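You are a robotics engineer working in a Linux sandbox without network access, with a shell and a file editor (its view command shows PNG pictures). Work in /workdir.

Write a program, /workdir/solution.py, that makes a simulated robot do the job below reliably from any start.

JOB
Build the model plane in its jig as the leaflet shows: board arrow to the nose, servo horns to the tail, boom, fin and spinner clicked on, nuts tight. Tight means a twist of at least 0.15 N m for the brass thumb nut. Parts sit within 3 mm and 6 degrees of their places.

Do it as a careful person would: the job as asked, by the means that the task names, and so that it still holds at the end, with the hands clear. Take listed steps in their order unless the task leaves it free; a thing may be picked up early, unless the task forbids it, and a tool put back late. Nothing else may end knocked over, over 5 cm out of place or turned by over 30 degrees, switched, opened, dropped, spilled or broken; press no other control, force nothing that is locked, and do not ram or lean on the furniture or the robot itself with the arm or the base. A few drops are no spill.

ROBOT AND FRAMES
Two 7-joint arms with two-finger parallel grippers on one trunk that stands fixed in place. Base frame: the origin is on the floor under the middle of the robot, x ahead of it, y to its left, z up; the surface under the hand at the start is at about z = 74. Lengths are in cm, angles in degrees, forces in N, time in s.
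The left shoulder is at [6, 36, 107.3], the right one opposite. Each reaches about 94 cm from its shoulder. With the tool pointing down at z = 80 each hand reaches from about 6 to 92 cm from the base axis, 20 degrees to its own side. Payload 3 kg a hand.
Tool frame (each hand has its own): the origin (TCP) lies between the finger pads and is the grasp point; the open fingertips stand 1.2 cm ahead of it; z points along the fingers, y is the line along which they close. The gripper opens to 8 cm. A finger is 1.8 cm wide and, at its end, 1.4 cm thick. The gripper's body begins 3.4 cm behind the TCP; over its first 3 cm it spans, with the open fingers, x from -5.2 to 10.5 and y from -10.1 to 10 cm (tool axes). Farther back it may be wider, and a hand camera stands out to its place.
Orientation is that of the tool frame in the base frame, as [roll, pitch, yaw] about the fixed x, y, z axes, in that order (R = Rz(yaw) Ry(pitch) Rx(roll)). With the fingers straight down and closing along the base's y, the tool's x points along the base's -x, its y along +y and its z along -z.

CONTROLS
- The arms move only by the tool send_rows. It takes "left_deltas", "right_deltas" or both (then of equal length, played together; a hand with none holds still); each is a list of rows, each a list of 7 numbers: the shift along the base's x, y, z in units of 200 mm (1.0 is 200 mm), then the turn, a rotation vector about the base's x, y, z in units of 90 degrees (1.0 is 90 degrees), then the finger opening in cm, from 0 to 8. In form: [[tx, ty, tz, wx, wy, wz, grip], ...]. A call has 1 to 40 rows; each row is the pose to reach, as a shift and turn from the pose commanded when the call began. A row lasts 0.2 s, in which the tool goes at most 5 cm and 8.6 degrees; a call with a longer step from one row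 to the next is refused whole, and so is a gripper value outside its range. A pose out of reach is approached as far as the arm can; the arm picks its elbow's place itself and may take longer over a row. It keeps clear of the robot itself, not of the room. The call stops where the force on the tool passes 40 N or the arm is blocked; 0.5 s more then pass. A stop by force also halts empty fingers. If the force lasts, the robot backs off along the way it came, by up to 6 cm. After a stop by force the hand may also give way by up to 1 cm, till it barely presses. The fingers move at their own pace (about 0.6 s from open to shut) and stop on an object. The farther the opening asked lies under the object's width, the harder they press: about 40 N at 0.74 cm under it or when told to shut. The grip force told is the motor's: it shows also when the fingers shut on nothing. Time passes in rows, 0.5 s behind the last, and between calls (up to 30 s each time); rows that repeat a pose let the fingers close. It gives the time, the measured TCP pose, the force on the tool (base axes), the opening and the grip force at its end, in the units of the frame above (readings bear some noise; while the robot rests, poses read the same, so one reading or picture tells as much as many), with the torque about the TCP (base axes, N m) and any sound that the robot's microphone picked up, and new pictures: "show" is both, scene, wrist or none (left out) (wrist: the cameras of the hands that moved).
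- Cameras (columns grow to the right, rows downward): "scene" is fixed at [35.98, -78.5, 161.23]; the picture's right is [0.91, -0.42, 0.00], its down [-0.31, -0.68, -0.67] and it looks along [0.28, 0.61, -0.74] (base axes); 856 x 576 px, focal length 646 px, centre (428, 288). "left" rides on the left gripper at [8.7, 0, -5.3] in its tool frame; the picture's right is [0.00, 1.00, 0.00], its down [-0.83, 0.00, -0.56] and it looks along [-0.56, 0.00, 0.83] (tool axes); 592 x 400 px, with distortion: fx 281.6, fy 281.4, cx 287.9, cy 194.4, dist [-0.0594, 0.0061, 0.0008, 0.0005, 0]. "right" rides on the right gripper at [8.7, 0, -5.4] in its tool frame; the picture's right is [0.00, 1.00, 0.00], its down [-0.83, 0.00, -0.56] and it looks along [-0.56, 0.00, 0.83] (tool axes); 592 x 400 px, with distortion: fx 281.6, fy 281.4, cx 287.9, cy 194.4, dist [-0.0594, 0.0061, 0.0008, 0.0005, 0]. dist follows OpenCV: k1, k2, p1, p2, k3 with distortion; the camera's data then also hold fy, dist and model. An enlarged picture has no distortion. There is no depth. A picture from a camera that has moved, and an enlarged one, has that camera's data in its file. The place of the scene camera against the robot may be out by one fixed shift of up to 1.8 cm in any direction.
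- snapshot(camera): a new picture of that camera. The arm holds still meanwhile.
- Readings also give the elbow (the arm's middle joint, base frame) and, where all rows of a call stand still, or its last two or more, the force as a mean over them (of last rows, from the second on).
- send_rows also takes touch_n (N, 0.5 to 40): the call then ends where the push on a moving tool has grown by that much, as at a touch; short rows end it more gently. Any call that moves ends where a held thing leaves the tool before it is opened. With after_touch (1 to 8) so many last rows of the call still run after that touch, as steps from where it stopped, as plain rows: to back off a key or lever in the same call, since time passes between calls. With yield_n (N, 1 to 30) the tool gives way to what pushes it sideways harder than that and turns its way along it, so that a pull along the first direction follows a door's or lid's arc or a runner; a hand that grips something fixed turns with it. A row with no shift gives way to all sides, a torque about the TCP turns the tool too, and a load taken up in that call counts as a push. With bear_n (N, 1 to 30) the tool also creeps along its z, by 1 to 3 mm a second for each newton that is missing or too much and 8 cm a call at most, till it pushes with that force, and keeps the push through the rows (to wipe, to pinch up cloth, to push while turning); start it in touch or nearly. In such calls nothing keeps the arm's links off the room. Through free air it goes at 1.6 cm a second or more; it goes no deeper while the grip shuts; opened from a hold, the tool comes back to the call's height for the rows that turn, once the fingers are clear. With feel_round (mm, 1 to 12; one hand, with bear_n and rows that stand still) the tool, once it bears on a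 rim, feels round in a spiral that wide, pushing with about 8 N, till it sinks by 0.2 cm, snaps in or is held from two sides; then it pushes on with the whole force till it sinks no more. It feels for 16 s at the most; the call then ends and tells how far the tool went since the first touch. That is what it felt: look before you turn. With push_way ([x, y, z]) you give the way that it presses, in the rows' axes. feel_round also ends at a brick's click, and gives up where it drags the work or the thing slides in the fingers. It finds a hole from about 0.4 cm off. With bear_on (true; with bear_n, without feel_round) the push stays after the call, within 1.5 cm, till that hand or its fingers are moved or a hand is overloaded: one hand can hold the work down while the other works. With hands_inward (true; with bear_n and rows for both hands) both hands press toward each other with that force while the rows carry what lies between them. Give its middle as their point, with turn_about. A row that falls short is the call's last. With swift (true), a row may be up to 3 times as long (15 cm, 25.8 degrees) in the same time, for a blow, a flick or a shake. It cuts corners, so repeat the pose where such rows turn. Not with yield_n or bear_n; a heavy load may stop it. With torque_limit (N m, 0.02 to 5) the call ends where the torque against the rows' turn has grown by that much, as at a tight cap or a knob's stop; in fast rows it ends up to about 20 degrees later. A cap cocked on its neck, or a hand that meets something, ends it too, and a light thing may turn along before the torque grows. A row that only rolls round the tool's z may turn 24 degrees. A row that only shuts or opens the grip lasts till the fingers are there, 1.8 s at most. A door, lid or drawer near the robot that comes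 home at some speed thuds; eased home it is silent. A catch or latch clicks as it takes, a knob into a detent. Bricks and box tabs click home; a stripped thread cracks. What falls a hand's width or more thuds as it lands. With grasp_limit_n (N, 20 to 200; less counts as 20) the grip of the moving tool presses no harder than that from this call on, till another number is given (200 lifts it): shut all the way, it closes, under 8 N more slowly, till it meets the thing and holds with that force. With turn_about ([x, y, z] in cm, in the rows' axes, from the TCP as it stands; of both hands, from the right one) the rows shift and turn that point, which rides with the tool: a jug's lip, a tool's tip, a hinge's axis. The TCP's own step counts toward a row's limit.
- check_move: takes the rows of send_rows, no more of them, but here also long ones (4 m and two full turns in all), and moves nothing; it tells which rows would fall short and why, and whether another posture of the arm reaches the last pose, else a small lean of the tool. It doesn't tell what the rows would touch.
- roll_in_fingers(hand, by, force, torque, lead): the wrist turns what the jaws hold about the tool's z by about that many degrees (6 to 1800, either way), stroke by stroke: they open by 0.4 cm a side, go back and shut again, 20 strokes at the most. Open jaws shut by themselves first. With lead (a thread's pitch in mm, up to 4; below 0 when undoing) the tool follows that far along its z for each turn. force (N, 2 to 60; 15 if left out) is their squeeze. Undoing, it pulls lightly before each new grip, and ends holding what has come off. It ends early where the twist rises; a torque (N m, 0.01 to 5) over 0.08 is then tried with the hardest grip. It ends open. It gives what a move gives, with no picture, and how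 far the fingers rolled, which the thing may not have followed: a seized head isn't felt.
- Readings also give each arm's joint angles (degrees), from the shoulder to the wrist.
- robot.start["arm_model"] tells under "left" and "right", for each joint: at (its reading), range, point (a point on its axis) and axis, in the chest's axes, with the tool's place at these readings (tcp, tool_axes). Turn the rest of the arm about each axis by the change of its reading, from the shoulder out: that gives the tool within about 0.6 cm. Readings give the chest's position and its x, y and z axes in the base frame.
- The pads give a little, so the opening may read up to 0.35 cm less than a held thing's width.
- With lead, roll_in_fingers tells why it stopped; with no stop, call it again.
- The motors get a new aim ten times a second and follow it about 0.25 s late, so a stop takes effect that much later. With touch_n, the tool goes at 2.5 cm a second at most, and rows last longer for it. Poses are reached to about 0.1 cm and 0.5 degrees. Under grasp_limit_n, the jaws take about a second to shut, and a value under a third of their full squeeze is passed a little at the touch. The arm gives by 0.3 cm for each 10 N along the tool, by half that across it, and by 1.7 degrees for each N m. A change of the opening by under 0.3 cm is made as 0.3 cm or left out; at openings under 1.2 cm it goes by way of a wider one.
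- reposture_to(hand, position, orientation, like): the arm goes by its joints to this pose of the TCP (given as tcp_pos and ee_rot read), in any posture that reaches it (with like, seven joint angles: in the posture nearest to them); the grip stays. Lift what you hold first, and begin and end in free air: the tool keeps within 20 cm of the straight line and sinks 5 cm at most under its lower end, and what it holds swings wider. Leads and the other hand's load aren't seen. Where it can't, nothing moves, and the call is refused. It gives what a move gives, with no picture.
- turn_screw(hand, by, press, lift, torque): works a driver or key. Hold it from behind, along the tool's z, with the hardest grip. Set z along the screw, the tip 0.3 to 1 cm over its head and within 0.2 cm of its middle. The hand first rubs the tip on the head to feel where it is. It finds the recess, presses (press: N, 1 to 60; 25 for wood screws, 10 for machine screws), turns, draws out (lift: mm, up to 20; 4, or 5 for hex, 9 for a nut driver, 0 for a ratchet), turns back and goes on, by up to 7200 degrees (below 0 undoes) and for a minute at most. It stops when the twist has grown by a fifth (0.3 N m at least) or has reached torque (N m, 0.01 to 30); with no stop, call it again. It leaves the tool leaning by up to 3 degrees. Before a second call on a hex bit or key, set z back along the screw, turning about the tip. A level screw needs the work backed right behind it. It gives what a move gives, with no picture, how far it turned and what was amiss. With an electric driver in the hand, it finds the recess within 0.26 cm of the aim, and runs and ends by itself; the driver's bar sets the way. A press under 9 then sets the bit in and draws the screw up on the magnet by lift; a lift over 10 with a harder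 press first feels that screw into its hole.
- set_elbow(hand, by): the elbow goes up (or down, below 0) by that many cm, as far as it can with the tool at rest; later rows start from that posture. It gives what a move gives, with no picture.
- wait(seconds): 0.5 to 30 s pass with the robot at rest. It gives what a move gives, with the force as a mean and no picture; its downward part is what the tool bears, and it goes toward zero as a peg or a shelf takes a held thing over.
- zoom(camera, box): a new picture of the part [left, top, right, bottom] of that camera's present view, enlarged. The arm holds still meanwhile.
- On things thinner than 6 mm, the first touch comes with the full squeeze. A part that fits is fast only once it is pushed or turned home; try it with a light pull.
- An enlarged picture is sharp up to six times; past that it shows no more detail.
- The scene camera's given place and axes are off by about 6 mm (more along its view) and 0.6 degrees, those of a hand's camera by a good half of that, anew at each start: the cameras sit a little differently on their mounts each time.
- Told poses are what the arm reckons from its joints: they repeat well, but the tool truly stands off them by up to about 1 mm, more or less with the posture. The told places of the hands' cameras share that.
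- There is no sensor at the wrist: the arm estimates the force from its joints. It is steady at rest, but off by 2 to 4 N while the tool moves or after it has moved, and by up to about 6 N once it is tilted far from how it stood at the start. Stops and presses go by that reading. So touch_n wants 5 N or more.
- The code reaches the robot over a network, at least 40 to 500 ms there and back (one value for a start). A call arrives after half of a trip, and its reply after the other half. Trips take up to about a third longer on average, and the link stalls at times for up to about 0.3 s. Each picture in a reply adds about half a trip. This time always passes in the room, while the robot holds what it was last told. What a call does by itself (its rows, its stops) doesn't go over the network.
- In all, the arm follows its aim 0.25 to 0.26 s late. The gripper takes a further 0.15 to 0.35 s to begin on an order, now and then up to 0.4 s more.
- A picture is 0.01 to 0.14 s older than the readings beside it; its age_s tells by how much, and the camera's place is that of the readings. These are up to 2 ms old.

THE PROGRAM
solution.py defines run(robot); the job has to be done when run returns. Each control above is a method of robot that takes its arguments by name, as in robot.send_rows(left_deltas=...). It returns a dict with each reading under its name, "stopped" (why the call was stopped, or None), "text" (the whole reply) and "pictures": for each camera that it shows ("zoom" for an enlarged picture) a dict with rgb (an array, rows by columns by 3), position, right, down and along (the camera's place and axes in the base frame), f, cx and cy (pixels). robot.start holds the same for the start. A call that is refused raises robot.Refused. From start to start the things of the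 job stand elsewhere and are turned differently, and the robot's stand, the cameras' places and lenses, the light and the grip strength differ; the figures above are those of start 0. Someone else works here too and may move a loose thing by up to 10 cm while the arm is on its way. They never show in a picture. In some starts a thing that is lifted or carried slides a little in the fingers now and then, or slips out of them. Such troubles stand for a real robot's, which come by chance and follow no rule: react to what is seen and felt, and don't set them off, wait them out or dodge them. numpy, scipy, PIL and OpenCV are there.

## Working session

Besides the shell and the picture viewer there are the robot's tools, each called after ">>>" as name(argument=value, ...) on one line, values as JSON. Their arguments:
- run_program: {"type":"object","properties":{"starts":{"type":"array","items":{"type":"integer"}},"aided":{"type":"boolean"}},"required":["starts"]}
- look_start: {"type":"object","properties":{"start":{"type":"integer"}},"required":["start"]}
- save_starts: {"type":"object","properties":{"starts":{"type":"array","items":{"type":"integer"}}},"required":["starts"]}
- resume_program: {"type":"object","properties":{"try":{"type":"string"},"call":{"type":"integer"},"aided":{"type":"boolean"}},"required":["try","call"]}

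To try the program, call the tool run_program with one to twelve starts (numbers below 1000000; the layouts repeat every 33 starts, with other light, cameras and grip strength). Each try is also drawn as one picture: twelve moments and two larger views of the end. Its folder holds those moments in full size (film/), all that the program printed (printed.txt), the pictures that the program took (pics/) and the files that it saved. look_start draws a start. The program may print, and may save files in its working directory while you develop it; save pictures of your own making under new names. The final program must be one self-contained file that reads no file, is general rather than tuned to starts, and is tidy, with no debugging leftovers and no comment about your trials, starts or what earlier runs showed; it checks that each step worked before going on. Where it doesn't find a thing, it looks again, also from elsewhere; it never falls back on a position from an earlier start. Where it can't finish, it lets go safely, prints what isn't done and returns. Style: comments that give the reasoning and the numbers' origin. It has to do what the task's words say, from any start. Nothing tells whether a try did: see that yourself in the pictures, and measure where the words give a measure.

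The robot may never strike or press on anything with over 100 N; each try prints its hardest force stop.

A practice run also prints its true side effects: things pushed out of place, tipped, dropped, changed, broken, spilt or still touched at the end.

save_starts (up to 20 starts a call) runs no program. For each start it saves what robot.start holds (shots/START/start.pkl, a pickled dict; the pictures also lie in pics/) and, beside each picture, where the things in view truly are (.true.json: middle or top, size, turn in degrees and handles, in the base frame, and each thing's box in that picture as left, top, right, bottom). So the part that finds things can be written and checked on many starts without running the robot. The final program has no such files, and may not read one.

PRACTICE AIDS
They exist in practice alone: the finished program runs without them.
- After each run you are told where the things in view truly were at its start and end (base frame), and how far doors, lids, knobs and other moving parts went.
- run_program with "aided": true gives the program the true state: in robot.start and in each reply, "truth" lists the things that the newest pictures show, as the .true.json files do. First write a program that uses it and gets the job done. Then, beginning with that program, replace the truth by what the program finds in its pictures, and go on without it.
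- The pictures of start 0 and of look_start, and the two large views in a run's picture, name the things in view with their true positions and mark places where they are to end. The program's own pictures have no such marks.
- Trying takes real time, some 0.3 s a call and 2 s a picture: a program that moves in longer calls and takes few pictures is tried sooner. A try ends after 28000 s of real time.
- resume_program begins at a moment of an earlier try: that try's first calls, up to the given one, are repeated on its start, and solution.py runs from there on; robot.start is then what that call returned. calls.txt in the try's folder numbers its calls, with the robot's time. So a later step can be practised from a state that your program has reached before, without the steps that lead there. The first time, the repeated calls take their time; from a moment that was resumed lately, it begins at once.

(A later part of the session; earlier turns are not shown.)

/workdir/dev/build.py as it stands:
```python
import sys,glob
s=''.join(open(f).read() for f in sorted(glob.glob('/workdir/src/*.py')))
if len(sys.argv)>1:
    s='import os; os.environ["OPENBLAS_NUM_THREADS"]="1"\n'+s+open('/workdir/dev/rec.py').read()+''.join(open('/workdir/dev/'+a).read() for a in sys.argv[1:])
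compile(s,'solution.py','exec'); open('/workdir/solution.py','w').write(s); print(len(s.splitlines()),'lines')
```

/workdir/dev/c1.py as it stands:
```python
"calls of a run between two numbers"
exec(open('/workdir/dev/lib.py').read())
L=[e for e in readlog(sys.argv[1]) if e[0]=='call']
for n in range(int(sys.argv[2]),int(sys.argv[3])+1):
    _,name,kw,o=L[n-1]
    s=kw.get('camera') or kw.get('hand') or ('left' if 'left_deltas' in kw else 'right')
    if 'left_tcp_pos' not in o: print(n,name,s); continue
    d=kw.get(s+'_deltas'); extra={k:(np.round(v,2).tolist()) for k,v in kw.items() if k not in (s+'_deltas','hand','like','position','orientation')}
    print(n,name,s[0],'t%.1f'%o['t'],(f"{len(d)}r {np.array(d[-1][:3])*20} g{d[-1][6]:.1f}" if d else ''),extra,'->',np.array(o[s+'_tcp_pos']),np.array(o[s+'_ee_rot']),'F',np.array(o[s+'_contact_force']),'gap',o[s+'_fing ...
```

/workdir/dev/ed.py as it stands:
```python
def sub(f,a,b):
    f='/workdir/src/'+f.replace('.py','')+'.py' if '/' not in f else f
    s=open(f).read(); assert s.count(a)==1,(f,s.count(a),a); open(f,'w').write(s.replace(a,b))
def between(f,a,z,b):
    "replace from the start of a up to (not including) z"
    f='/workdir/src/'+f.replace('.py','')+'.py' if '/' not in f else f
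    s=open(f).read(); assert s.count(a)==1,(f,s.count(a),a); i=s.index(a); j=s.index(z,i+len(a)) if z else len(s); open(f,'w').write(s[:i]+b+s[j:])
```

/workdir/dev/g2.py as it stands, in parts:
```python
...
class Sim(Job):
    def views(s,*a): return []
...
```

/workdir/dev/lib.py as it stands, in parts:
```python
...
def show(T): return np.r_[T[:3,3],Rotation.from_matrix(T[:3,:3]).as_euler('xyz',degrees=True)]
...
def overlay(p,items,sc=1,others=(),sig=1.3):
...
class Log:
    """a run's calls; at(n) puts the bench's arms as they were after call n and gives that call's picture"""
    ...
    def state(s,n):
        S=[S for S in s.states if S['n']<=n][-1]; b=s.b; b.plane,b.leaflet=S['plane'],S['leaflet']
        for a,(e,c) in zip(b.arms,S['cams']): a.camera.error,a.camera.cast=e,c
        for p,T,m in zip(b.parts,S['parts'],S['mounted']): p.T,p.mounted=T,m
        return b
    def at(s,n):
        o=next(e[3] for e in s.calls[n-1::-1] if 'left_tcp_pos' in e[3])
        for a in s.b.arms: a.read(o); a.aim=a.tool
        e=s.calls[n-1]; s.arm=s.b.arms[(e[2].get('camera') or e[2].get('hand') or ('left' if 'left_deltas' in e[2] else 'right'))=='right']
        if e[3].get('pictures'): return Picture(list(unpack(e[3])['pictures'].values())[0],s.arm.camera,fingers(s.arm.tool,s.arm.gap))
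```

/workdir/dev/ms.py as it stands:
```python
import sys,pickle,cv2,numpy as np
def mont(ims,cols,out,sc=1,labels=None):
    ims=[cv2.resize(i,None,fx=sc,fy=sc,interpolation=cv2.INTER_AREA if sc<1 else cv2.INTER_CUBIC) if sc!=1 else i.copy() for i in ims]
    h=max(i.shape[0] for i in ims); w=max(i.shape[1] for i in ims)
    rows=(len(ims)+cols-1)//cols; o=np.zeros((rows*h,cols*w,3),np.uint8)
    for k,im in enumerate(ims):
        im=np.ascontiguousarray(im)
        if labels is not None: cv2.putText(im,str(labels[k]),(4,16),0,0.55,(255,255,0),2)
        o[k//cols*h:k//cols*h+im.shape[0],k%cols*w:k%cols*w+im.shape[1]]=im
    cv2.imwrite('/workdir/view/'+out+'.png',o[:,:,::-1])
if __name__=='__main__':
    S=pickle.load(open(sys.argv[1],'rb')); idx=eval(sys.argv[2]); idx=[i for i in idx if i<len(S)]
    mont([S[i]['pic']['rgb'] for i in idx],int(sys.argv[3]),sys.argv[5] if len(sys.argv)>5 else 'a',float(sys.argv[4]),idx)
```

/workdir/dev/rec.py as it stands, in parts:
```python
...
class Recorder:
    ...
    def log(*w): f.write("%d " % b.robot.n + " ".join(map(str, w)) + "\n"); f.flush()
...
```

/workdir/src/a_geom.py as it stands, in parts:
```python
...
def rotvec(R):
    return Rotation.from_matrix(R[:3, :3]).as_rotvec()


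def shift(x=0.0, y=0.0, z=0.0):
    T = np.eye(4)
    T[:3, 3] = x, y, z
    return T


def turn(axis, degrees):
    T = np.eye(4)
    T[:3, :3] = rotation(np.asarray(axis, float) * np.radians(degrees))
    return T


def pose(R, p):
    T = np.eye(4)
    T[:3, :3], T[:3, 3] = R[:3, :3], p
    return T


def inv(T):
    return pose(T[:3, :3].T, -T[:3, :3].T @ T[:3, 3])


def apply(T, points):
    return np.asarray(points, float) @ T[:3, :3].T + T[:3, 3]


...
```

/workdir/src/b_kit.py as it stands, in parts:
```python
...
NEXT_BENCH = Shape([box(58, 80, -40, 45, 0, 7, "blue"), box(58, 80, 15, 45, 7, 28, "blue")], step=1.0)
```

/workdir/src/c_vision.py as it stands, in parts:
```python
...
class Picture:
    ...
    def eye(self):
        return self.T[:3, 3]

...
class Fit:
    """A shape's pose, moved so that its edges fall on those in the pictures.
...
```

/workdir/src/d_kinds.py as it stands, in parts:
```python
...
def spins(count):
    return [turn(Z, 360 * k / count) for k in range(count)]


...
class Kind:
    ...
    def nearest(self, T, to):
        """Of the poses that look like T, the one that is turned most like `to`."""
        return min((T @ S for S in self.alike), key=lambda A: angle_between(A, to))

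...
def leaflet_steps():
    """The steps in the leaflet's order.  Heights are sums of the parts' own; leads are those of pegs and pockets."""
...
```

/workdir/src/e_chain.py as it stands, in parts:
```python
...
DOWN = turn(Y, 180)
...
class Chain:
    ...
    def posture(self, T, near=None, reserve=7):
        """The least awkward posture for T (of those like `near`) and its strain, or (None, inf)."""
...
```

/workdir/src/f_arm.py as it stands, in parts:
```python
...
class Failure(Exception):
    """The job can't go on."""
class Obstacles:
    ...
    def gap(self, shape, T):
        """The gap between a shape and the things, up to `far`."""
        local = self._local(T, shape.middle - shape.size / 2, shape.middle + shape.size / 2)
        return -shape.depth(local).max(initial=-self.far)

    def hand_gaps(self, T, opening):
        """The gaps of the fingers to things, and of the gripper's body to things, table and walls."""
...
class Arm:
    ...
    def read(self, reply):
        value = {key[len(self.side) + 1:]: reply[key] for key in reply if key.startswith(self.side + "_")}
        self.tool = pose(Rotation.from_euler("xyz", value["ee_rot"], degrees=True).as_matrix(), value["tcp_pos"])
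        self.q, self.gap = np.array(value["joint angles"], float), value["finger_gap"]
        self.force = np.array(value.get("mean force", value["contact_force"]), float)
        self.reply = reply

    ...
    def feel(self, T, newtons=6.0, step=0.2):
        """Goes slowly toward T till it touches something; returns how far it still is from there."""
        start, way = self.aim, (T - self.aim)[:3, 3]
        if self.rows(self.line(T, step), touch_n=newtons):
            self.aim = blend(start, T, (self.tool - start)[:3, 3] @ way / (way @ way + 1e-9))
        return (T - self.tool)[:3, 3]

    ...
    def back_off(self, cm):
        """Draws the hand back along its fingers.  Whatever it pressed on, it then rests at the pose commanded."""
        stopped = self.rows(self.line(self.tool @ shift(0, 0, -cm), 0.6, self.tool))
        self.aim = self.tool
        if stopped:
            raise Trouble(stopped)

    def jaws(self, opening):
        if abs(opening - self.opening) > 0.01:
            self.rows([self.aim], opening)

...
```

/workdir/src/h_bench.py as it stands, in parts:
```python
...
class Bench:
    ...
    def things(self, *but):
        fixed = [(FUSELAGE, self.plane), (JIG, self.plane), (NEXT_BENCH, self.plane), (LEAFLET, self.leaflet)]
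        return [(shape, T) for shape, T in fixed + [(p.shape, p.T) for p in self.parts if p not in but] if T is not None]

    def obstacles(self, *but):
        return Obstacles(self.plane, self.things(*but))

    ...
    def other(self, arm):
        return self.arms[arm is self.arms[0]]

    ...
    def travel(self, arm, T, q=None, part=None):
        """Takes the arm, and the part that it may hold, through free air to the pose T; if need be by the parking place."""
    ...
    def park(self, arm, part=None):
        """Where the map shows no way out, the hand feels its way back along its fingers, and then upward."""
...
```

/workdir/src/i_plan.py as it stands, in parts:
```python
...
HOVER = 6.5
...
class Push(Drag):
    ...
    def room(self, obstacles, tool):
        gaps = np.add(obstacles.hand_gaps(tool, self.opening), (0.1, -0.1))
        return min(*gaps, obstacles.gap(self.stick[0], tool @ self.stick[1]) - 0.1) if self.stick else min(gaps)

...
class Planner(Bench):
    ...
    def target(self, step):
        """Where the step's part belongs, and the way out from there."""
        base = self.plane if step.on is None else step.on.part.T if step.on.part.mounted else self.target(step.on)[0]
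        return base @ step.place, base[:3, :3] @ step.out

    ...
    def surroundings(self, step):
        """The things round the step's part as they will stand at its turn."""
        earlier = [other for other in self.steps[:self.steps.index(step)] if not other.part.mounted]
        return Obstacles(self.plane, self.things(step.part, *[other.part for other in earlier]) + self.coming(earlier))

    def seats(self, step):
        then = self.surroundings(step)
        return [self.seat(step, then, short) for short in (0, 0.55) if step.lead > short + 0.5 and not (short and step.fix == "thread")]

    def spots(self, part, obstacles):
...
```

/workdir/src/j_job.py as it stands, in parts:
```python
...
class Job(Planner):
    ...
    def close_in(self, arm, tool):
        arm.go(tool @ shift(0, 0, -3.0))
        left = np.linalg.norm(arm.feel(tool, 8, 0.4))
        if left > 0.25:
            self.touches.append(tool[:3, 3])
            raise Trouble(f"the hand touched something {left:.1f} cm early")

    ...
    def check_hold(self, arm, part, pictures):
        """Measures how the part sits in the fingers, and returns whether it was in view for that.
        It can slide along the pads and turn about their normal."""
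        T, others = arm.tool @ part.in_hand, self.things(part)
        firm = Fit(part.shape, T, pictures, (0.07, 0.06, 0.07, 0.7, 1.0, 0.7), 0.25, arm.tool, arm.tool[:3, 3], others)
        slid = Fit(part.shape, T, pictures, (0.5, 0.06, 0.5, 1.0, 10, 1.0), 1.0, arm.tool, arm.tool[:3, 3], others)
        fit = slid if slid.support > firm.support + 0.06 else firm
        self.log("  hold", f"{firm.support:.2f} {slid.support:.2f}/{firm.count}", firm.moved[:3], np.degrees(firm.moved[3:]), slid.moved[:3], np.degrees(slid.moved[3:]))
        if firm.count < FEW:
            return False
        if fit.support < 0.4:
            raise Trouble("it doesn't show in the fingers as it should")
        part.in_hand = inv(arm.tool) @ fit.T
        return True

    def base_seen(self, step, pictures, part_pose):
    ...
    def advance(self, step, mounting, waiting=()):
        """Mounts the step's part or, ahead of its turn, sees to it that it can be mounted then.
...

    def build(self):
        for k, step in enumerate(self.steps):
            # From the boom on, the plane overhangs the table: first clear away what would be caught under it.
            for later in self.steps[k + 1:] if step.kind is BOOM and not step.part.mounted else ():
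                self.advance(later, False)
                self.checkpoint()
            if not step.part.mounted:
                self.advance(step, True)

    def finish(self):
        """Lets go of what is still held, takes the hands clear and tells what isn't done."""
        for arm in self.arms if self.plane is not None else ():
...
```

View /workdir/runs/039_start140/film.png

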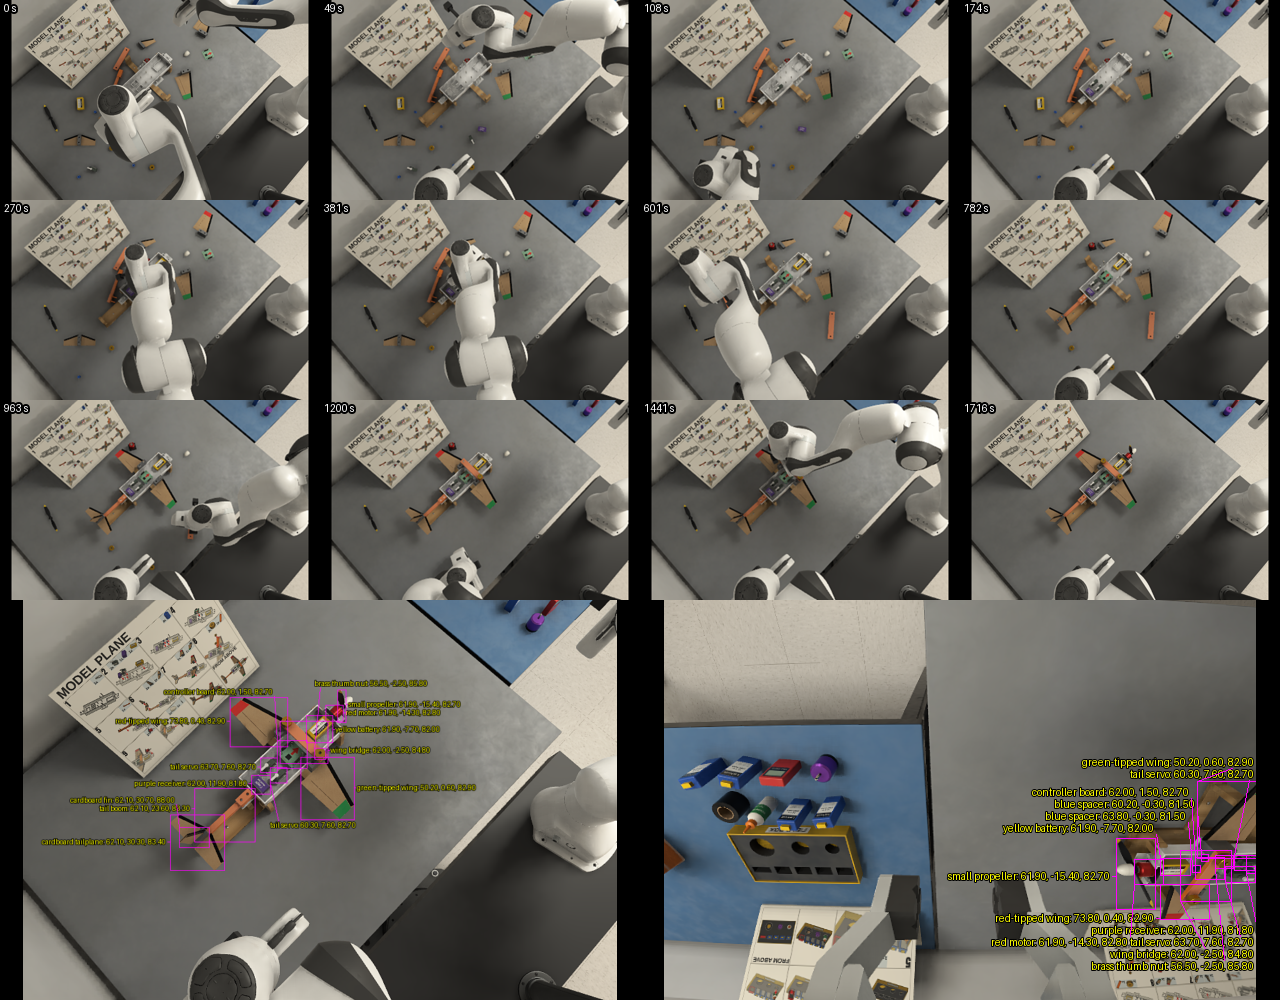

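```bash
cd /workdir && sed -n '/^def propeller_shape/,/^def spinner_shape/p' src/b_kit.py; sed -n '/^def spinner_shape/,/^$/p' src/b_kit.py; grep -n -A8 "^FINGER\|^PALM" src/*.py | cut -c1-220; cat dev/resume.py dev/ed.py; sed -n '1,94p' src/d_kinds.py
```

```text
def propeller_shape():
    # Stations along a blade: radius, half chord, and how far the twist lifts one edge.
    stations = [(0.65, 0.4, 0.18), (1.6, 0.6, 0.27), (2.8, 0.82, 0.34), (4.0, 0.85, 0.29), (5.3, 0.74, 0.21),
                (6.5, 0.55, 0.13), (7.1, 0.39, 0.07), (7.58, 0.1, 0.02)]
    solids = [lathe(0, 0, [(0, 0.75), (1, 0.75)], "black")]
    for s in SIDES:
        solids += [Solid([(s * x, s * e * w, 0.52 + e * lift + t) for x, w, lift in pair for e in SIDES
                          for t in (-0.03, 0.03)], "yellow" if pair[0][0] > 6 else "black")
                   for pair in zip(stations, stations[1:])]
    return Shape(solids, through([(0, 0)], 1, 0.29))


def spinner_shape():
def spinner_shape():
    profile = [(0, 1.1), (1.16, 1.1), (1.7, 1.01), (2.2, 0.8), (2.6, 0.52), (2.8, 0.28), (2.88, 0.05)]
    return Shape([lathe(0, 0, profile, "white")], [hole(0, 0, 0, 0.29, up=-1)], step=0.05)

src/e_chain.py:10:FINGER = Shape([box(-0.9, 0.9, 0, 1.47, -0.6, 1.2, "black"),
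src/e_chain.py-11-                slab([(0.85, -0.5), (1.55, -0.5), (2.6, -2.1), (1.75, -2.1)], -1.0, 1.0, "white", SIDEWAYS),
src/e_chain.py-12-                box(-1.05, 1.05, 1.2, 2.6, -3.4, -2.1, "white")], step=0.3, slack=0.08)
src/e_chain.py:13:PALM = Shape([slab([(s * x, z) for s in SIDES for x, z in ((1.8, -3.4), (2.1, -4.2), (2.7, -9))], -10.3, 10.3, "white", turn(X, 90)),
src/e_chain.py-14-              box(-5.2, -2, -1.7, 1.7, -8, -4.6, "black"),
src/e_chain.py-15-              slab([(7.2, -6.3), (9.5, -5), (10.75, -6.85), (8.55, -8.25)], -1.4, 1.4, "black", turn(X, 90)),
src/e_chain.py-16-              slab([(2.5, -8.9), (8.3, -6.7), (8.5, -7.7), (2.5, -10)], -1.4, 1.4, "black", turn(X, 90)),
src/e_chain.py-17-              lathe(0, 0, [(-11, 3.4), (-9, 3.4)], "white", 10), lathe(0, 0, [(-17, 4.6), (-11, 4.6)], "white", 10),
src/e_chain.py-18-              box(-3.2, 3.2, 0, 9.3, -14.7, -11.3, "white")], step=1.0, slack=0.08)
src/e_chain.py-19-
src/e_chain.py-20-
src/e_chain.py-21-def fingers(T, opening):
"usage: resume.py run [call [code]]: lists the checkpoints, or builds solution.py to go on from one"
import sys,pickle,glob,base64,zlib,subprocess,numpy as np,cv2
d=sorted(glob.glob(f'/workdir/runs/{sys.argv[1]}*'))[-1]; states=pickle.load(open(d+'/states.pkl','rb'))
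if len(sys.argv)<3: print(d,sorted({(S['n'],sum(S['mounted'])) for S in states})); sys.exit()
S=[S for S in states if S['n']==int(sys.argv[2])][-1]; start=pickle.load(open(d+'/log.pkl','rb'))[1]
start['pictures']={k:{**v,'rgb':cv2.imencode('.png',np.zeros_like(cv2.imdecode(np.frombuffer(v['rgb'],np.uint8),1)))[1].tobytes()} for k,v in start['pictures'].items()}
blob=base64.b64encode(zlib.compress(pickle.dumps((start,S)))).decode()
code=open('/workdir/dev/'+sys.argv[3]).read() if len(sys.argv)>3 else 'def go_on(b): b.build(); b.finish()\n'
open('/workdir/dev/s5.py','w').write(code+f'\nBLOB="{blob}"\n@guarded\ndef run(robot):\n    go_on(resumed(robot,BLOB))\n')
subprocess.run([sys.executable,'/workdir/dev/build.py','s5.py'])
def sub(f,a,b):
    f='/workdir/src/'+f.replace('.py','')+'.py' if '/' not in f else f
    s=open(f).read(); assert s.count(a)==1,(f,s.count(a),a); open(f,'w').write(s.replace(a,b))
def between(f,a,z,b):
    "replace from the start of a up to (not including) z"
    f='/workdir/src/'+f.replace('.py','')+'.py' if '/' not in f else f
    s=open(f).read(); assert s.count(a)==1,(f,s.count(a),a); i=s.index(a); j=s.index(z,i+len(a)) if z else len(s); open(f,'w').write(s[:i]+b+s[j:])


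# ----------------------------------------------------------------------------------------------
# The parts: how each can lie, where it can be held, and where it goes.
# ----------------------------------------------------------------------------------------------

def spins(count):
    return [turn(Z, 360 * k / count) for k in range(count)]


def site(axis, x, y, z, cost=0.0):
    """Two opposite faces (or lines, on a round body) for the pads: those of this box across that axis.
    The cost marks a poorer hold, such as one far from where the part is pushed home."""
    return axis, np.array([x, y, z], float), cost


class Kind:
    """`rests` are the ways it lies on the table as turns about x and y, the `usual` first ones being those of a
    part that was laid out rather than dropped.  `alike` are the turns that leave it looking the same."""

    def __init__(self, name, shape, keys, rests, sites, alike=1, usual=1, halves=(0,)):
        self.name, self.shape, self.keys, self.sites, self.usual = name, shape, keys.split(), sites, usual
        self.alike, self.round, self.halves = spins(alike), alike > 4, halves
        self.card = any(solid.paint == "card" for solid in shape.solids)
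        turns = [turn(X, a) @ turn(Y, b) for a, b in rests]
        self.rests = [shift(0, 0, -apply(R, shape.points)[:, 2].min()) @ R for R in turns]

    def same(self, A, B, cm, degrees):
        """Whether two poses of it agree that well."""
        slant = np.degrees(np.arccos(np.clip(A[:3, 2] @ B[:3, 2], -1, 1)))
        return np.linalg.norm(apply(A, self.shape.middle) - apply(B, self.shape.middle)) < cm \
            and (slant if self.round else min(angle_between(A @ S, B) for S in self.alike)) < degrees

    def nearest(self, T, to):
        """Of the poses that look like T, the one that is turned most like `to`."""
        return min((T @ S for S in self.alike), key=lambda A: angle_between(A, to))

    def levelled(self, T):
        """The same pose, but of a round part on its side with its y axis level."""
        if self.round and abs(T[2, 2]) < 0.7:
            return T @ turn(Z, np.degrees(np.arctan2(-T[2, 1], -T[2, 0])))
        return T

    def grounded(self, T, z):
        """The pose raised or lowered to rest on the level z."""
        return shift(0, 0, z - apply(T, self.shape.points)[:, 2].min()) @ T

    def settled(self, T, z):
        """The pose that it rocks to, about its lowest edge, when let go on the level z."""
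        ups = np.array([S[:3, :3] @ rest[2, :3] for rest in self.rests for S in self.alike]) @ T[:3, :3].T
        edge = min(apply(T, self.shape.points), key=lambda point: point[2])
        rock = pose(rotation(np.cross(ups[ups[:, 2].argmax()], Z)), edge) @ shift(*-edge)
        return self.levelled(self.grounded(rock @ T, z))

    @cached_property
    def grips(self):
        """Half a turn brings a round part's grips onto those with the fingers swapped."""
        grips = []
        for site, sign in itertools.product(self.sites, SIDES[self.round:]):
            y, z, x = np.roll(np.eye(3), -site[0], 0)
            square = pose(np.c_[sign * x, sign * y, z], site[1].mean(1))
            grips += [Grip(self.shape, site, square @ turn(Y, angle)) for angle in range(0, 360, 10)]
        return grips

    def pinches(self, up):
        """Grips from about `up` (in its own frame), along its faces and at any slant that the jaws can make good;
        the squarest come first."""
        skews = (0,) if self.round and abs(up[2]) > 0.7 else range(-45, 46, 15)
        slants = [(turn(Z, skew) @ turn(X, roll) @ turn(Y, pitch), (skew / 25) ** 2 + (roll / 15) ** 2 + (pitch / 50) ** 2)
                  for skew, roll, pitch in itertools.product(skews, range(-20, 21, 10), range(-30, 51, 10))]
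        found = []
        for site, sign in itertools.product(self.sites, SIDES[self.round:]):
            y = sign * np.eye(3)[site[0]]
            if abs(y @ up) < 0.25:
                x = unit(np.cross(up, y))
                room = max(np.abs(x) @ np.ptp(site[1], axis=1) - 1.2, 0)
                for along in np.linspace(-room / 2, room / 2, 1 + int(np.ceil(room / 1.5))):
                    square = pose(np.c_[x, y, np.cross(x, y)], site[1].mean(1) + along * x)
                    found += [(cost + site[2] / 3 + abs(along) / 8, site, square @ slant) for slant, cost in slants]
        return (Grip(self.shape, site, T) for _, site, T in sorted(found, key=lambda f: f[0]))

    @cached_property
    def patterns(self):
        """For each rest, by the first of the key paints that shows in it."""
        return [[next(p for p in (Pattern(self.shape, rest, key, side=side) for key in self.keys) if p.shows)
                 for side in self.halves] for rest in self.rests]


UP, OVER, LEFT, RIGHT, FRONT, BACK = (0, 0), (180, 0), (90, 0), (-90, 0), (0, 90), (0, -90)

SERVO = Kind("servo", servo_shape(), "white", [UP, LEFT, RIGHT],
             [site(1, (-1.4, 1.4), (-0.65, 0.65), (0, 2.6)), site(0, (-1.95, 1.95), (-0.64, 0.64), (1.85, 2.05), 1)])
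RECEIVER = Kind("receiver", receiver_shape(), "purple", [UP, LEFT, FRONT],
                [site(1, (-0.95, 0.95), (-2, 2), (0.15, 1.65)), site(0, (-1.1, 1.1), (-1.85, 1.85), (0.15, 1.65))], 2)
```

```bash
cd /workdir && cat dev/rec.py; cat src/a_geom.py | sed -n '1,110p'
```

```text
import pickle as _pk, time as _tm, traceback as _tb
np.set_printoptions(precision=2, suppress=True, linewidth=200)
def _pack(o):
    o = dict(o)
    if o.get("pictures"):
        o["pictures"] = {k: {**v, "rgb": cv2.imencode(".png", np.ascontiguousarray(v["rgb"]))[1].tobytes()} for k, v in o["pictures"].items()}
    return o
class Recorder:
    """dev only: keeps every call and reply"""
    def __init__(self, robot):
        self._r, self.start, self.Refused = robot, robot.start, robot.Refused
        self._f = open("log.pkl", "wb"); self.n = 0
        self.note("start", _pack(robot.start))
    def note(self, *a):
        _pk.dump(a, self._f); self._f.flush()
    def __getattr__(self, name):
        def call(**kw):
            if self.n > 1500 + self.__dict__.get("n0", 0): raise RuntimeError("too many calls")
            try: o = getattr(self._r, name)(**kw)
            except self.Refused as e:
                self.note("refused", name, kw, str(e)); print("REFUSED", name, str(e)[:200]); raise
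            self.n += 1; self.t = o.get("t") or self.__dict__.get("t")
            self.note("call", name, kw, _pack(o))
            return o
        return call
def guarded(f):
    def run(robot):
        robot = Recorder(robot); t0 = _tm.time()
        try: f(robot)
        except Exception:
            _tb.print_exc(limit=-3)
        print(robot.n, "calls, sim %.0f s, real %.0f s" % (getattr(robot, "t", 0) or 0, _tm.time() - t0))
    return run

import warnings; warnings.filterwarnings('ignore',message='Gimbal')
def show(T): return np.r_[T[:3,3],Rotation.from_matrix(T[:3,:3]).as_euler('xyz',degrees=True)]
def describe(m):
    t=lambda T:'%+.0f'%(np.degrees(np.arccos(np.clip(-T[2,2],-1,1)))*(1 if T[2,0]>=0 else -1))
    if isinstance(m,Push): return f"{m.arm.side[0]} c{m.cost:.1f} {m.side.astype(int)} {m.numbers.round(1)}"
    return f"{m.arm.side[0]} c{m.cost:.1f} w{m.grip.width:.1f}+{m.opening-m.grip.width:.1f}/{m.release-m.grip.width:.1f} {t(m.source@m.hold)}>{t(m.goal@m.hold)} h{m.hold[:3,3]}"+(' short' if m.put.short else '')+(f" by {(m.goal-m.source)[:2,3]}" if isinstance(m,Drag) else '')
def state_of(b):
    return dict(plane=b.plane, leaflet=b.leaflet, cams=[(a.camera.error, a.camera.cast) for a in b.arms], parts=[p.T for p in b.parts],
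                mounted=[p.mounted for p in b.parts], arms=[(a.aim, a.opening, 0) for a in b.arms], pushes=[p.pushes for p in b.parts], seen=[p.last_seen for p in b.parts], n=b.robot.n)
def harness(b):
    f = open("log.txt", "w"); states = []
    def log(*w): f.write("%d " % b.robot.n + " ".join(map(str, w)) + "\n"); f.flush()
    def checkpoint():
        states.append(state_of(b)); _pk.dump(states, open("states.pkl", "wb"))
        if len(states) == 1: _pk.dump(states[0], open("state.pkl", "wb"))
    b.log, b.checkpoint = log, checkpoint
def restore(b, S):
    b.plane, b.leaflet = S["plane"], S["leaflet"]
    for a, (e, c), (aim, op, ck) in zip(b.arms, S["cams"], S["arms"]): a.camera.error, a.camera.cast, a.aim, a.opening = e, c, aim, op
    for p, T, m in zip(b.parts, S["parts"], S["mounted"]): p.T, p.mounted = T, m
    for p, k, s in zip(b.parts, S.get("pushes", []), S.get("seen", [])): p.pushes, p.last_seen = k, s
def said(arm): return " / ".join(arm.reply["text"].split("chest axes")[1].split("\n")[1:])[:420]
def resumed(robot, blob):
    import base64, zlib
    start, S = _pk.loads(zlib.decompress(base64.b64decode(blob)))
    robot._f.seek(0); robot._f.truncate(); robot.note("start", start)
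    for _ in range(S["n"]): robot.note("call", "old", {}, {})
    robot.n = S["n"]
    robot.start = {**start, "pictures": {k: {**v, "rgb": cv2.imdecode(np.frombuffer(v["rgb"], np.uint8), 1)} for k, v in start["pictures"].items()}}
    b = Job(robot); harness(b); restore(b, S); o = robot.wait(seconds=0.5)
    for a in b.arms: a.read(o)
    b.checkpoint(); return b
import heapq
import itertools
import time
from functools import cached_property

import cv2
import numpy as np
from scipy.spatial import ConvexHull, cKDTree
from scipy.spatial.transform import Rotation

# ----------------------------------------------------------------------------------------------
# Poses and shapes.  Lengths are in cm, angles in degrees, poses are 4 x 4 matrices.
# ----------------------------------------------------------------------------------------------

X, Y, Z = np.eye(3)


def unit(v):
    v = np.asarray(v, float)
    return v / (np.linalg.norm(v, axis=-1, keepdims=True) + 1e-12)


def rotation(vector):
    """Rotation matrix of a rotation vector in radians."""
    return cv2.Rodrigues(np.asarray(vector, float))[0]


def spin(axis, angles):
    """Rotation matrices about one axis, for an array of angles in radians."""
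    K = np.cross(np.eye(3), axis)
    return np.eye(3) + np.sin(angles)[..., None, None] * K + (1 - np.cos(angles))[..., None, None] * (K @ K)


def rotvec(R):
    return Rotation.from_matrix(R[:3, :3]).as_rotvec()


def shift(x=0.0, y=0.0, z=0.0):
    T = np.eye(4)
    T[:3, 3] = x, y, z
    return T


def turn(axis, degrees):
    T = np.eye(4)
    T[:3, :3] = rotation(np.asarray(axis, float) * np.radians(degrees))
    return T


def pose(R, p):
    T = np.eye(4)
    T[:3, :3], T[:3, 3] = R[:3, :3], p
    return T


def inv(T):
    return pose(T[:3, :3].T, -T[:3, :3].T @ T[:3, 3])


def apply(T, points):
    return np.asarray(points, float) @ T[:3, :3].T + T[:3, 3]


def nudge(v):
    """The pose for six numbers: a shift, then a rotation vector in radians."""
    return pose(rotation(v[3:]), v[:3])


def angle_between(A, B):
    return np.degrees(np.arccos(np.clip((np.trace(A[:3, :3].T @ B[:3, :3]) - 1) / 2, -1, 1)))


def blend(A, B, s):
    """The pose that lies the fraction s of the way from A to B."""
    return pose(rotation(s * rotvec(B[:3, :3] @ A[:3, :3].T)) @ A[:3, :3], A[:3, 3] + s * (B[:3, 3] - A[:3, 3]))


def ring(x, y, z, r, n=32):
    a = np.arange(n) * 2 * np.pi / n
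    return np.c_[x + r * np.cos(a), y + r * np.sin(a), np.full(n, z)]


class Solid:
    """A convex body, given by its corners, with the name of its colour."""

    def __init__(self, points, paint, traced=True):
        self.hull = ConvexHull(np.asarray(points, float))
        self.points = self.hull.points[self.hull.vertices]
        _, first, self.face = np.unique(self.hull.equations.round(4) + 0.0, axis=0, return_index=True,
                                        return_inverse=True)
        self.planes = self.hull.equations[first]
        self.paint, self.traced = paint, traced

    def edges(self):
        """Each edge as its two ends and the normals of the two faces that meet in it."""
        hull, face = self.hull, self.face.ravel()
        for i, neighbours in enumerate(hull.neighbors):
            for k, j in enumerate(neighbours):
                if i < j and face[i] != face[j]:
                    a, b = hull.points[np.delete(hull.simplices[i], k)]
                    yield a, b, hull.equations[i, :3], hull.equations[j, :3]


def box(x0, x1, y0, y1, z0, z1, paint, radius=0.0, traced=True):
    """A block, with its edges rounded to that radius."""
    if not radius:
        return Solid(list(itertools.product((x0, x1), (y0, y1), (z0, z1))), paint, traced)
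    low, high = np.minimum([x0, y0, z0], [x1, y1, z1]), np.maximum([x0, y0, z0], [x1, y1, z1])
    octant = unit([v for v in itertools.product(range(5), repeat=3) if sum(v) == 4])
    signs = np.array(list(itertools.product((-1, 1), repeat=3)))
```

```bash
cd /workdir && python dev/c1.py 039_start140 692 715 | cut -c1-200; python dev/c1.py 039_start135 637 646 | cut -c1-220; sed -n '/^class Chain/,$p' src/e_chain.py | grep -n "def \|\"\"\"" | cut -c1-200
```

```text
692 send_rows r t1588.1 1r [-0.12  0.29  0.18] g0.0 {} -> [ 61.95 -19.5   83.09] [179.8  50.3 -90.6] F [1.3 1.1 2.4] gap 1.39  
693 send_rows r t1591.5 13r [0.   2.53 0.  ] g0.0 {'touch_n': 6.0} -> [ 61.97 -16.94  83.1 ] [179.8  50.3 -90.6] F [0.1 0.  1.9] gap 1.39  
694 send_rows r t1592.9 3r [0. 0. 0.] g0.0 {'bear_n': 8, 'push_way': [0.0, 1.0, 0.0]} -> [ 62.04 -16.69  83.13] [179.9  50.1 -90.7] F [ 0.3 -9.2  3. ] gap 1.39  
695 send_rows r t1595.1 1r [0. 0. 0.] g2.2 {} -> [ 62.04 -16.71  83.15] [179.9  50.1 -90.7] F [ 0.  -1.   3.3] gap 2.18  
696 send_rows r t1597.1 6r [-0.02 -2.87  2.1 ] g2.2 {} -> [ 61.95 -19.08  85.23] [179.8  50.1 -90.7] F [-0.1  2.1  3.7] gap 2.18  
697 zoom right
698 snapshot right
699 send_rows r t1601.0 5r [0.  0.  6.9] g2.2 {} -> [ 61.93 -19.12  92.15] [179.8  50.  -90.4] F [1.1 1.8 3.2] gap 2.18  
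700 reposture_to r t1602.1  {} -> [ 61.93 -19.12  93.99] [179.8  50.  -90.9] F [0.2 0.3 0.9] gap 2.18  
701 reposture_to r t1605.1  {} -> [ 58.17 -21.97  94.03] [-179.8  -16.6  -90.2] F [-0.5  1.7  0.5] gap 2.18  
702 reposture_to r t1606.3  {} -> [ 58.22 -21.93  89.86] [-179.9  -16.6  -90.3] F [0.1 0.2 1.3] gap 2.18  
703 send_rows r t1608.3 6r [ 0.   0.  -8.1] g2.2 {} -> [ 58.16 -21.97  81.75] [-179.9  -16.6  -90.2] F [-0.7  0.9  0.7] gap 2.18  
704 send_rows r t1609.9 1r [0. 0. 0.] g2.8 {} -> [ 58.16 -21.97  81.77] [-179.9  -16.6  -90.2] F [-0.8  0.9  0.5] gap 2.77  
705 zoom right
706 send_rows r t1612.0 3r [-0.03 -0.87 -3.4 ] g2.8 {} -> [ 58.15 -22.87  78.34] [-179.9  -19.6  -90.4] F [0.7 1.  1.5] gap 2.77  
707 send_rows r t1614.4 8r [-0.01 -1.01 -2.82] g2.8 {'touch_n': 8} -> [ 58.11 -23.88  75.48] [-179.9  -19.6  -90.3] F [-0.5  1.1  0.4] gap 2.77  
708 zoom right
709 send_rows r t1616.6 2r [0. 0. 0.] g0.0 {'grasp_limit_n': 200} -> [ 58.11 -23.87  75.5 ] [-179.9  -19.6  -90.3] F [-0.5  1.2  0.4] gap 2.08  
710 send_rows r t1619.5 9r [-0.03 -0.03 12.88] g0.0 {} -> [ 58.1  -23.86  88.45] [-179.9  -19.6  -90.3] F [0.1 0.6 0.4] gap 2.08  
711 reposture_to r t1620.7  {} -> [ 58.14 -23.94  94.  ] [-179.9  -19.6  -90.3] F [-0.7  0.2 -0.1] gap 2.08  
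712 reposture_to r t1625.2  {} -> [ 62.07 -19.07  94.01] [-180.   -10.2   90.1] F [0.2 0.7 2.6] gap 2.08  
713 reposture_to r t1626.5  {} -> [ 62.07 -19.08  92.49] [-180.   -10.3   90.1] F [-1.6  1.2  1.7] gap 2.08  
714 send_rows r t1628.7 7r [ 0.   0.  -9.3] g0.0 {} -> [ 62.08 -19.07  83.17] [-180.   -10.3   90.2] F [-0.3  1.   1.5] gap 2.08  
715 zoom right
637 send_rows r t1342.3 7r [ 0.   0.  -9.3] g0.0 {} -> [ 66.98 -24.39  83.56] [179.9 -20.1  90.3] F [-0.2 -2.4 -0.8] gap 2.07  
638 send_rows r t1343.6 3r [ 0.01  0.96 -0.03] g0.0 {} -> [ 67.06 -23.41  83.54] [179.8 -19.   90.3] F [-1.2 -1.9  0.3] gap 2.07  
639 send_rows r t1345.5 8r [-0.    1.53  0.  ] g0.0 {'touch_n': 6.0} -> [ 67.02 -22.9   83.63] [179.9 -19.   90.3] F [-1.5 -2.4 -0.5] gap 2.07 stopped in row 6 (right hand): the force on the tool changed by as muc 
640 send_rows r t1363.4 3r [0. 0. 0.] g0.0 {'bear_n': 12, 'push_way': [-0.0, 1.0, 0.0], 'feel_round': 3} -> [ 67.18 -22.08  83.9 ] [-179.6  -18.2   90.8] F [-3.7 -8.8 -0.1] gap 2.04  
641 send_rows r t1364.7 3r [0. 0. 0.] g0.0 {'bear_n': 14, 'push_way': [-0.0, 1.0, 0.0]} -> [ 67.14 -22.06  83.88] [179.5 -18.   90.8] F [ -5.4 -14.2  -1. ] gap 2.04  
642 send_rows r t1366.0 3r [0. 0. 0.] g0.0 {'bear_n': 22, 'push_way': [-0.0, 1.0, 0.0]} -> [ 67.1  -21.95  83.86] [179.6 -17.9  90.7] F [ -9.5 -20.7   0.2] gap 2.04  snap
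643 send_rows r t1368.0 1r [0. 0. 0.] g2.9 {} -> [ 67.13 -21.87  83.83] [179.6 -17.9  90.6] F [-0.7 -1.2 -0.8] gap 2.94  
644 send_rows r t1369.9 6r [ 0.02 -1.91  3.06] g2.9 {} -> [ 67.27 -22.81  87.03] [179.4 -18.4  91.2] F [-0.2  0.2 -0.8] gap 2.94  
645 zoom right
646 zoom right
2:    """The seven joints of one arm.  The first three meet in the shoulder, the fifth and sixth in the wrist."""
4:    def __init__(self, start, side):
12:    def links(self, q):
13:        """How each link has moved from where the model shows it."""
21:    def forward(self, q):
24:    def balls(self, q):
25:        """Centres and radii of balls that enclose elbow, forearm and wrist.  The wrist bulges along joint 6, and
26:        the housing of joint 7 ends 29 cm behind the TCP."""
35:    def slack(self, T):
36:        """How much farther from the shoulder the wrist could be, with the tool at T."""
41:    def solutions(self, T, last):
42:        """The postures that reach T with these angles of joint 7, in closed form (Paden and Kahan)."""
62:    def strain(self, q, reserve):
63:        """How awkward postures are: elbow swung aside, joints near their ends, arm stretched (straight at 27).
64:        Those with less than `reserve` degrees left in a joint are ruled out."""
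72:    def posture(self, T, near=None, reserve=7):
73:        """The least awkward posture for T (of those like `near`) and its strain, or (None, inf)."""
```

```bash
cd /workdir && mkdir -p bak/c12 && cp -r src bak/c12/ && python - <<'E'
exec(open('/workdir/dev/ed.py').read())
sub('i_plan','''        then = self.surroundings(step)
        return [self.seat(step, then, short) for short in (0, 0.55) if step.lead > short + 0.5 and not (short and step.fix == "thread")]
''','''        """The step's seat, and one short of it where pegs or a pocket would hold the part there."""
        then, holds = self.surroundings(step), step.lead > 1.05 and not step.level
        return [self.seat(step, then, short) for short in (0, 0.55)[:1 + holds]]
''')
sub('j_job','''    def build(self):
''','''    def straighten(self, step):
        """Mounting the spinner can turn the propeller, which the leaflet shows upright.  If it has, the jaws close
        loosely round the upper blade, which is 1.6 cm wide at their tips, and swing it back."""
        part, seat = step.part, step.kind.nearest(self.target(step)[0], step.part.T)
        hub, back = apply(seat, part.shape.middle), shift(0, 0, -HOVER)
        arm, tool = min(((arm, pose(self.plane @ S @ DOWN, hub + 5.8 * Z)) for arm in self.arms for S in spins(2)),
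                        key=lambda choice: sum(choice[0].chain.posture(choice[1] @ up)[1] for up in (np.eye(4), back)))
        self.park(self.other(arm))
        self.travel(arm, tool @ back)
        arm.jaws(5)
        for swings in range(4):
            pictures, others = self.views(arm, part, seat, hub + 2 * Z), self.things(part)
            fit = max((Fit(part.shape, seat @ turn(Z, angle), pictures, (0.1, 0.1, 0.15, 1, 1, 4), 0.4, seat, hub, others)
                       for angle in range(-48, 49, 8)), key=lambda fit: fit.proof)
            angle = np.degrees(rotvec(inv(seat) @ fit.T)[2])
            self.log("  propeller turned by %.1f" % angle, f"{fit.support:.2f}/{fit.count}", arm.side, arm.tool[:3, 0])
            if fit.support < 0.4 or swings == 3 and abs(angle) > 5:
                raise Failure("the propeller doesn't show upright")
            part.T = seat @ turn(Z, angle)
            # The task allows 6 degrees; a picture tells the angle to about one.
            if abs(angle) < 3 or swings == 3:
                return
            self.travel(arm, part.T @ inv(seat) @ tool @ back)
            self.close_in(arm, part.T @ inv(seat) @ tool)
            arm.jaws(1.75)
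            arm.feel(tool)
            arm.jaws(5)
            arm.back_off(HOVER)

    def build(self):
''')
sub('j_job','''                self.advance(step, True)

''','''                self.advance(step, True)
        self.straighten(self.steps[-2])

''')
E
python - <<'E'
exec(open('/workdir/dev/lib.py').read())
for s in leaflet_steps(): print(s.kind.name,s.lead,s.fix, s.lead>1.05 and not s.level, s.lead>0.55+0.5 and s.fix!='thread')
E
python dev/resume.py 039_start140
```

```text
servo 1.0 None False False
servo 1.0 None False False
receiver 0.6 None False False
battery 0.8 None False False
spacer 2.4 None True True
spacer 2.4 None True True
spacer 2.4 None True True
spacer 2.4 None True True
board 1.1 None True True
boom 1.63 click True True
tailplane 2.4 None True True
fin 1.2 click True True
red-tipped wing 4.84 None True True
green-tipped wing 4.84 None True True
bridge 1.84 None True True
thumb nut 1.05 thread False False
thumb nut 1.05 thread False False
motor 3.1 None True True
propeller 2.13 None False True
spinner 1.13 click False True
/workdir/runs/039_start140 [(30, 0), (50, np.int64(1)), (70, np.int64(2)), (91, np.int64(3)), (113, np.int64(4)), (135, np.int64(5)), (158, np.int64(6)), (174, np.int64(6)), (196, np.int64(7)), (219, np.int64(8)), (241, np.int64(9)), (263, np.int64(9)), (279, np.int64(9)), (287, np.int64(9)), (292, np.int64(9)), (309, np.int64(9)), (333, np.int64(9)), (354, np.int64(9)), (380, np.int64(10)), (404, np.int64(11)), (426, np.int64(11)), (450, np.int64(11)), (466, np.int64(12)), (489, np.int64(13)), (513, np.int64(14)), (536, np.int64(15)), (559, np.int64(16)), (574, np.int64(16)), (593, np.int64(16)), (616, np.int64(17)), (631, np.int64(17)), (655, np.int64(18)), (676, np.int64(18)), (698, np.int64(19)), (729, np.int64(19)), (763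, np.int64(20))]
```

```bash
cd /workdir && python - <<'E'
exec(open('/workdir/dev/ed.py').read())
sub('j_job','''            if fit.support < 0.4 or swings == 3 and abs(angle) > 5:
                raise Failure("the propeller doesn't show upright")
            part.T = seat @ turn(Z, angle)
            # The task allows 6 degrees; a picture tells the angle to about one.
''','''            if fit.support < 0.4:
                raise Failure("the propeller doesn't show upright")
            # The task allows 6 degrees; a picture tells the angle to about one.
            part.T, part.mounted = seat @ turn(Z, angle), abs(angle) < 5
''')
sub('j_job','''        hub, back = apply(seat, part.shape.middle), shift(0, 0, -HOVER)
''','''        hub, back, part.mounted = apply(seat, part.shape.middle), shift(0, 0, -HOVER), False
''')
E
python dev/resume.py 039_start140 763
```

```text
2726 lines
```

>>> resume_program(try="runs/039_start140", call=763)

```text
start 140: the program ran to its end; ended at 1729 s after 6 calls; force stops 0; side effects: none; picture: runs/040_start140/film.png
truly, at the start (base frame, cm): yellow battery middle [77.0, 32.6, 75.1], turned 142.0 degrees; purple receiver middle [39.6, 13.1, 74.9], turned -54.0 degrees; tail servo middle [49.3, 48.8, 75.8], turned -153.0 degrees; tail servo middle [39.5, 20.1, 75.8], turned -18.0 degrees; blue spacer middle [54.5, 26.1, 74.6], turned 38.0 degrees; blue spacer middle [51.3, 55.9, 74.6], turned -96.0 degrees; blue spacer middle [37.1, 34.4, 74.6], turned 109.0 degrees; blue spacer middle [68.9, 30.3, 74.6], turned 50.0 degrees; controller board middle [50.2, -31.8, 74.5], turned -111.0 degrees; cardboard tailplane middle [64.1, 44.7, 74.6], turned -45.0 degrees; green-tipped wing middle [46.9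, -11.7, 75.5], turned -116.0 degrees; red-tipped wing middle [63.2, -43.6, 75.5], turned -168.0 degrees; wing bridge middle [80.3, 2.1, 74.4], turned 18.0 degrees; red motor middle [69.3, -6.1, 76.7], turned -117.0 degrees; small propeller middle [82.2, 47.8, 74.5], turned 165.0 degrees; tail boom middle [70.7, 13.9, 75.0], turned -63.0 degrees
truly, at the end (base frame, cm): yellow battery middle [62.0, -7.7, 82.0], turned 90.0 degrees; purple receiver middle [62.0, 11.9, 81.8], turned -90.0 degrees; tail servo middle [63.7, 7.6, 82.7], turned -90.0 degrees; tail servo middle [60.3, 7.6, 82.7], turned -90.0 degrees; blue spacer middle [60.2, 3.3, 81.5], turned -100.0 degrees; blue spacer middle [63.8, -0.3, 81.5], turned 136.0 degrees; blue spacer middle [60.2, -0.3, 81.5], turned -89.0 degrees; blue spacer middle [63.8, 3.3, 81.5], turned -35.0 degrees; controller board middle [62.0, 1.5, 82.7], turned -90.0 degrees; cardboard tailplane middle [62.1, 30.3, 83.4], turned -90.0 degrees; green-tipped wing middle [50.3, 0.5, 82.9], turned -91.0 degrees; red-tipped wing middle [73.8, 0.4, 82.9], turned -90.0 degrees; wing bridge middle [62.0, -2.5, 84.8], turned 90.0 degrees; red motor middle [62.1, -14.3, 82.8], turned -89.0 degrees; small propeller middle [62.1, -15.4, 82.7], turned 0.0 degrees; tail boom middle [62.0, 23.6, 83.3], turned -90.0 degrees
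Traceback (most recent call last):
  File "solution.py", line 2638, in build
    self.straighten(self.steps[-2])
    ~~~~~~~~~~~~~~~^^^^^^^^^^^^^^^^
  File "solution.py", line 2623, in straighten
    self.travel(arm, part.T @ inv(seat) @ tool @ back)
    ~~~~~~~~~~~^^^^^^^^^^^^^^^^^^^^^^^^^^^^^^^^^^^^^^^
  File "solution.py", line 1492, in travel
    raise Trouble(f"no free way for the {arm.side} arm")
<run_path>.Trouble: no free way for the right arm
769 calls, sim 1727 s, real 9 s
```

```bash
cd /workdir && cat runs/040_start140/log.txt; cat > /tmp/t.py <<'E'
exec(open('/workdir/dev/lib.py').read())
L=Log('040_start140'); b=L.state(769); ims=[]
for n in (768,769): 
    p=L.at(n); ims.append(overlay(p,[t for t in b.things() if t[0] not in (NEXT_BENCH,)]))
mont(ims,2,'a',1)
arm=L.arm; print(show(arm.tool), arm.gap)
st=b.steps[-2]; part=st.part; seat=st.kind.nearest(b.target(st)[0],part.T); hub=apply(seat,part.shape.middle)
for S0 in spins(2):
  tool=pose(b.plane@S0@DOWN,hub+5.8*Z)
  for a in (-20,-9,0,9,20):
    part.T=seat@turn(Z,a)
    for bk in (0,HOVER):
        T=part.T@inv(seat)@tool@shift(0,0,-bk); q,s=arm.chain.posture(T)
        print(a,bk,round(s,2), None if q is None else round(b.room(arm,T,q,b.obstacles(),5),2), np.round(b.obstacles().hand_gaps(T,5),2))
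E
python /tmp/t.py
```

```text
769   propeller turned by -52.9 0.67/632 right [ 0. -1.  0.]
[  62.11  -15.4    95.05 -179.8     0.    -89.8 ] 5.02
-20 0 0.41 1.5 [1.5  1.62]
-20 6.5 0.47 2.5 [2.5 2.5]
-9 0 0.45 1.5 [1.5  1.62]
-9 6.5 0.53 2.5 [2.5 2.5]
0 0 0.51 1.5 [1.5  1.62]
0 6.5 0.67 2.5 [2.5 2.5]
9 0 0.58 1.5 [1.5  1.62]
9 6.5 0.89 2.5 [2.5 2.5]
20 0 0.6 1.5 [1.5  1.62]
20 6.5 1.13 2.5 [2.5 2.5]
-20 0 0.0 1.5 [1.5  1.62]
-20 6.5 0.0 2.5 [2.5 2.5]
-9 0 0.0 1.5 [1.5  1.62]
-9 6.5 0.0 2.5 [2.5 2.5]
0 0 0.0 1.5 [1.5  1.62]
0 6.5 0.0 2.5 [2.5 2.5]
9 0 0.0 1.5 [1.5  1.62]
9 6.5 0.0 2.5 [2.5 2.5]
20 0 0.01 1.5 [1.5  1.62]
20 6.5 0.0 2.5 [2.5 2.5]
```

View /workdir/view/a.png

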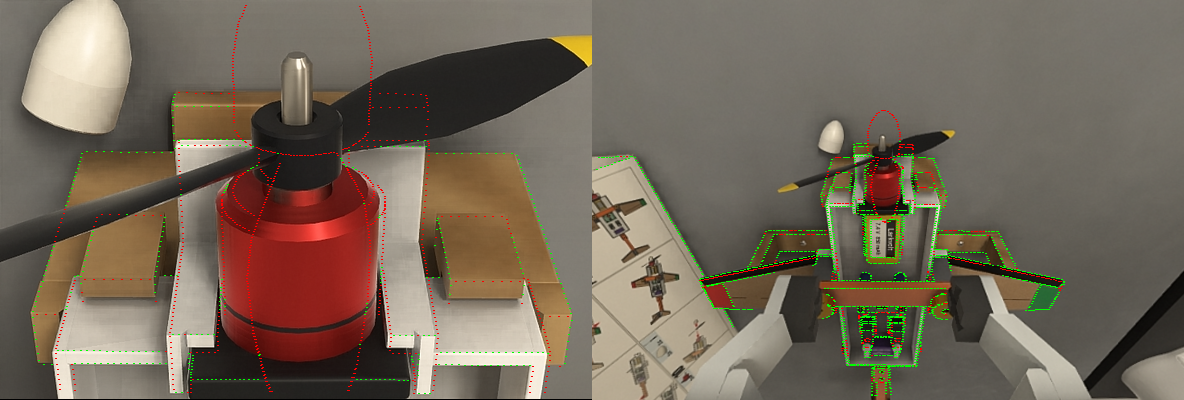

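```bash
cd /workdir && python - <<'E'
exec(open('/workdir/dev/ed.py').read())
between('j_job','''            self.travel(arm, part.T @ inv(seat) @ tool @ back)
''','''            arm.feel(tool)
''','''            # The hand leans with the blade by 25 degrees at most; a blade that slants more needs a wider gap.
            leaning = np.clip(angle, -25, 25)
            start = pose(seat @ turn(Z, leaning) @ inv(seat) @ tool, apply(part.T @ inv(seat), tool[:3, 3]))
            self.travel(arm, start @ back)
            self.close_in(arm, start)
            arm.jaws(1.75 + abs(angle - leaning) / 20)
''')
sub('j_job','range(-48, 49, 8)','range(-56, 57, 8)')
E
python dev/resume.py 039_start140 763
```

```text
2729 lines
```

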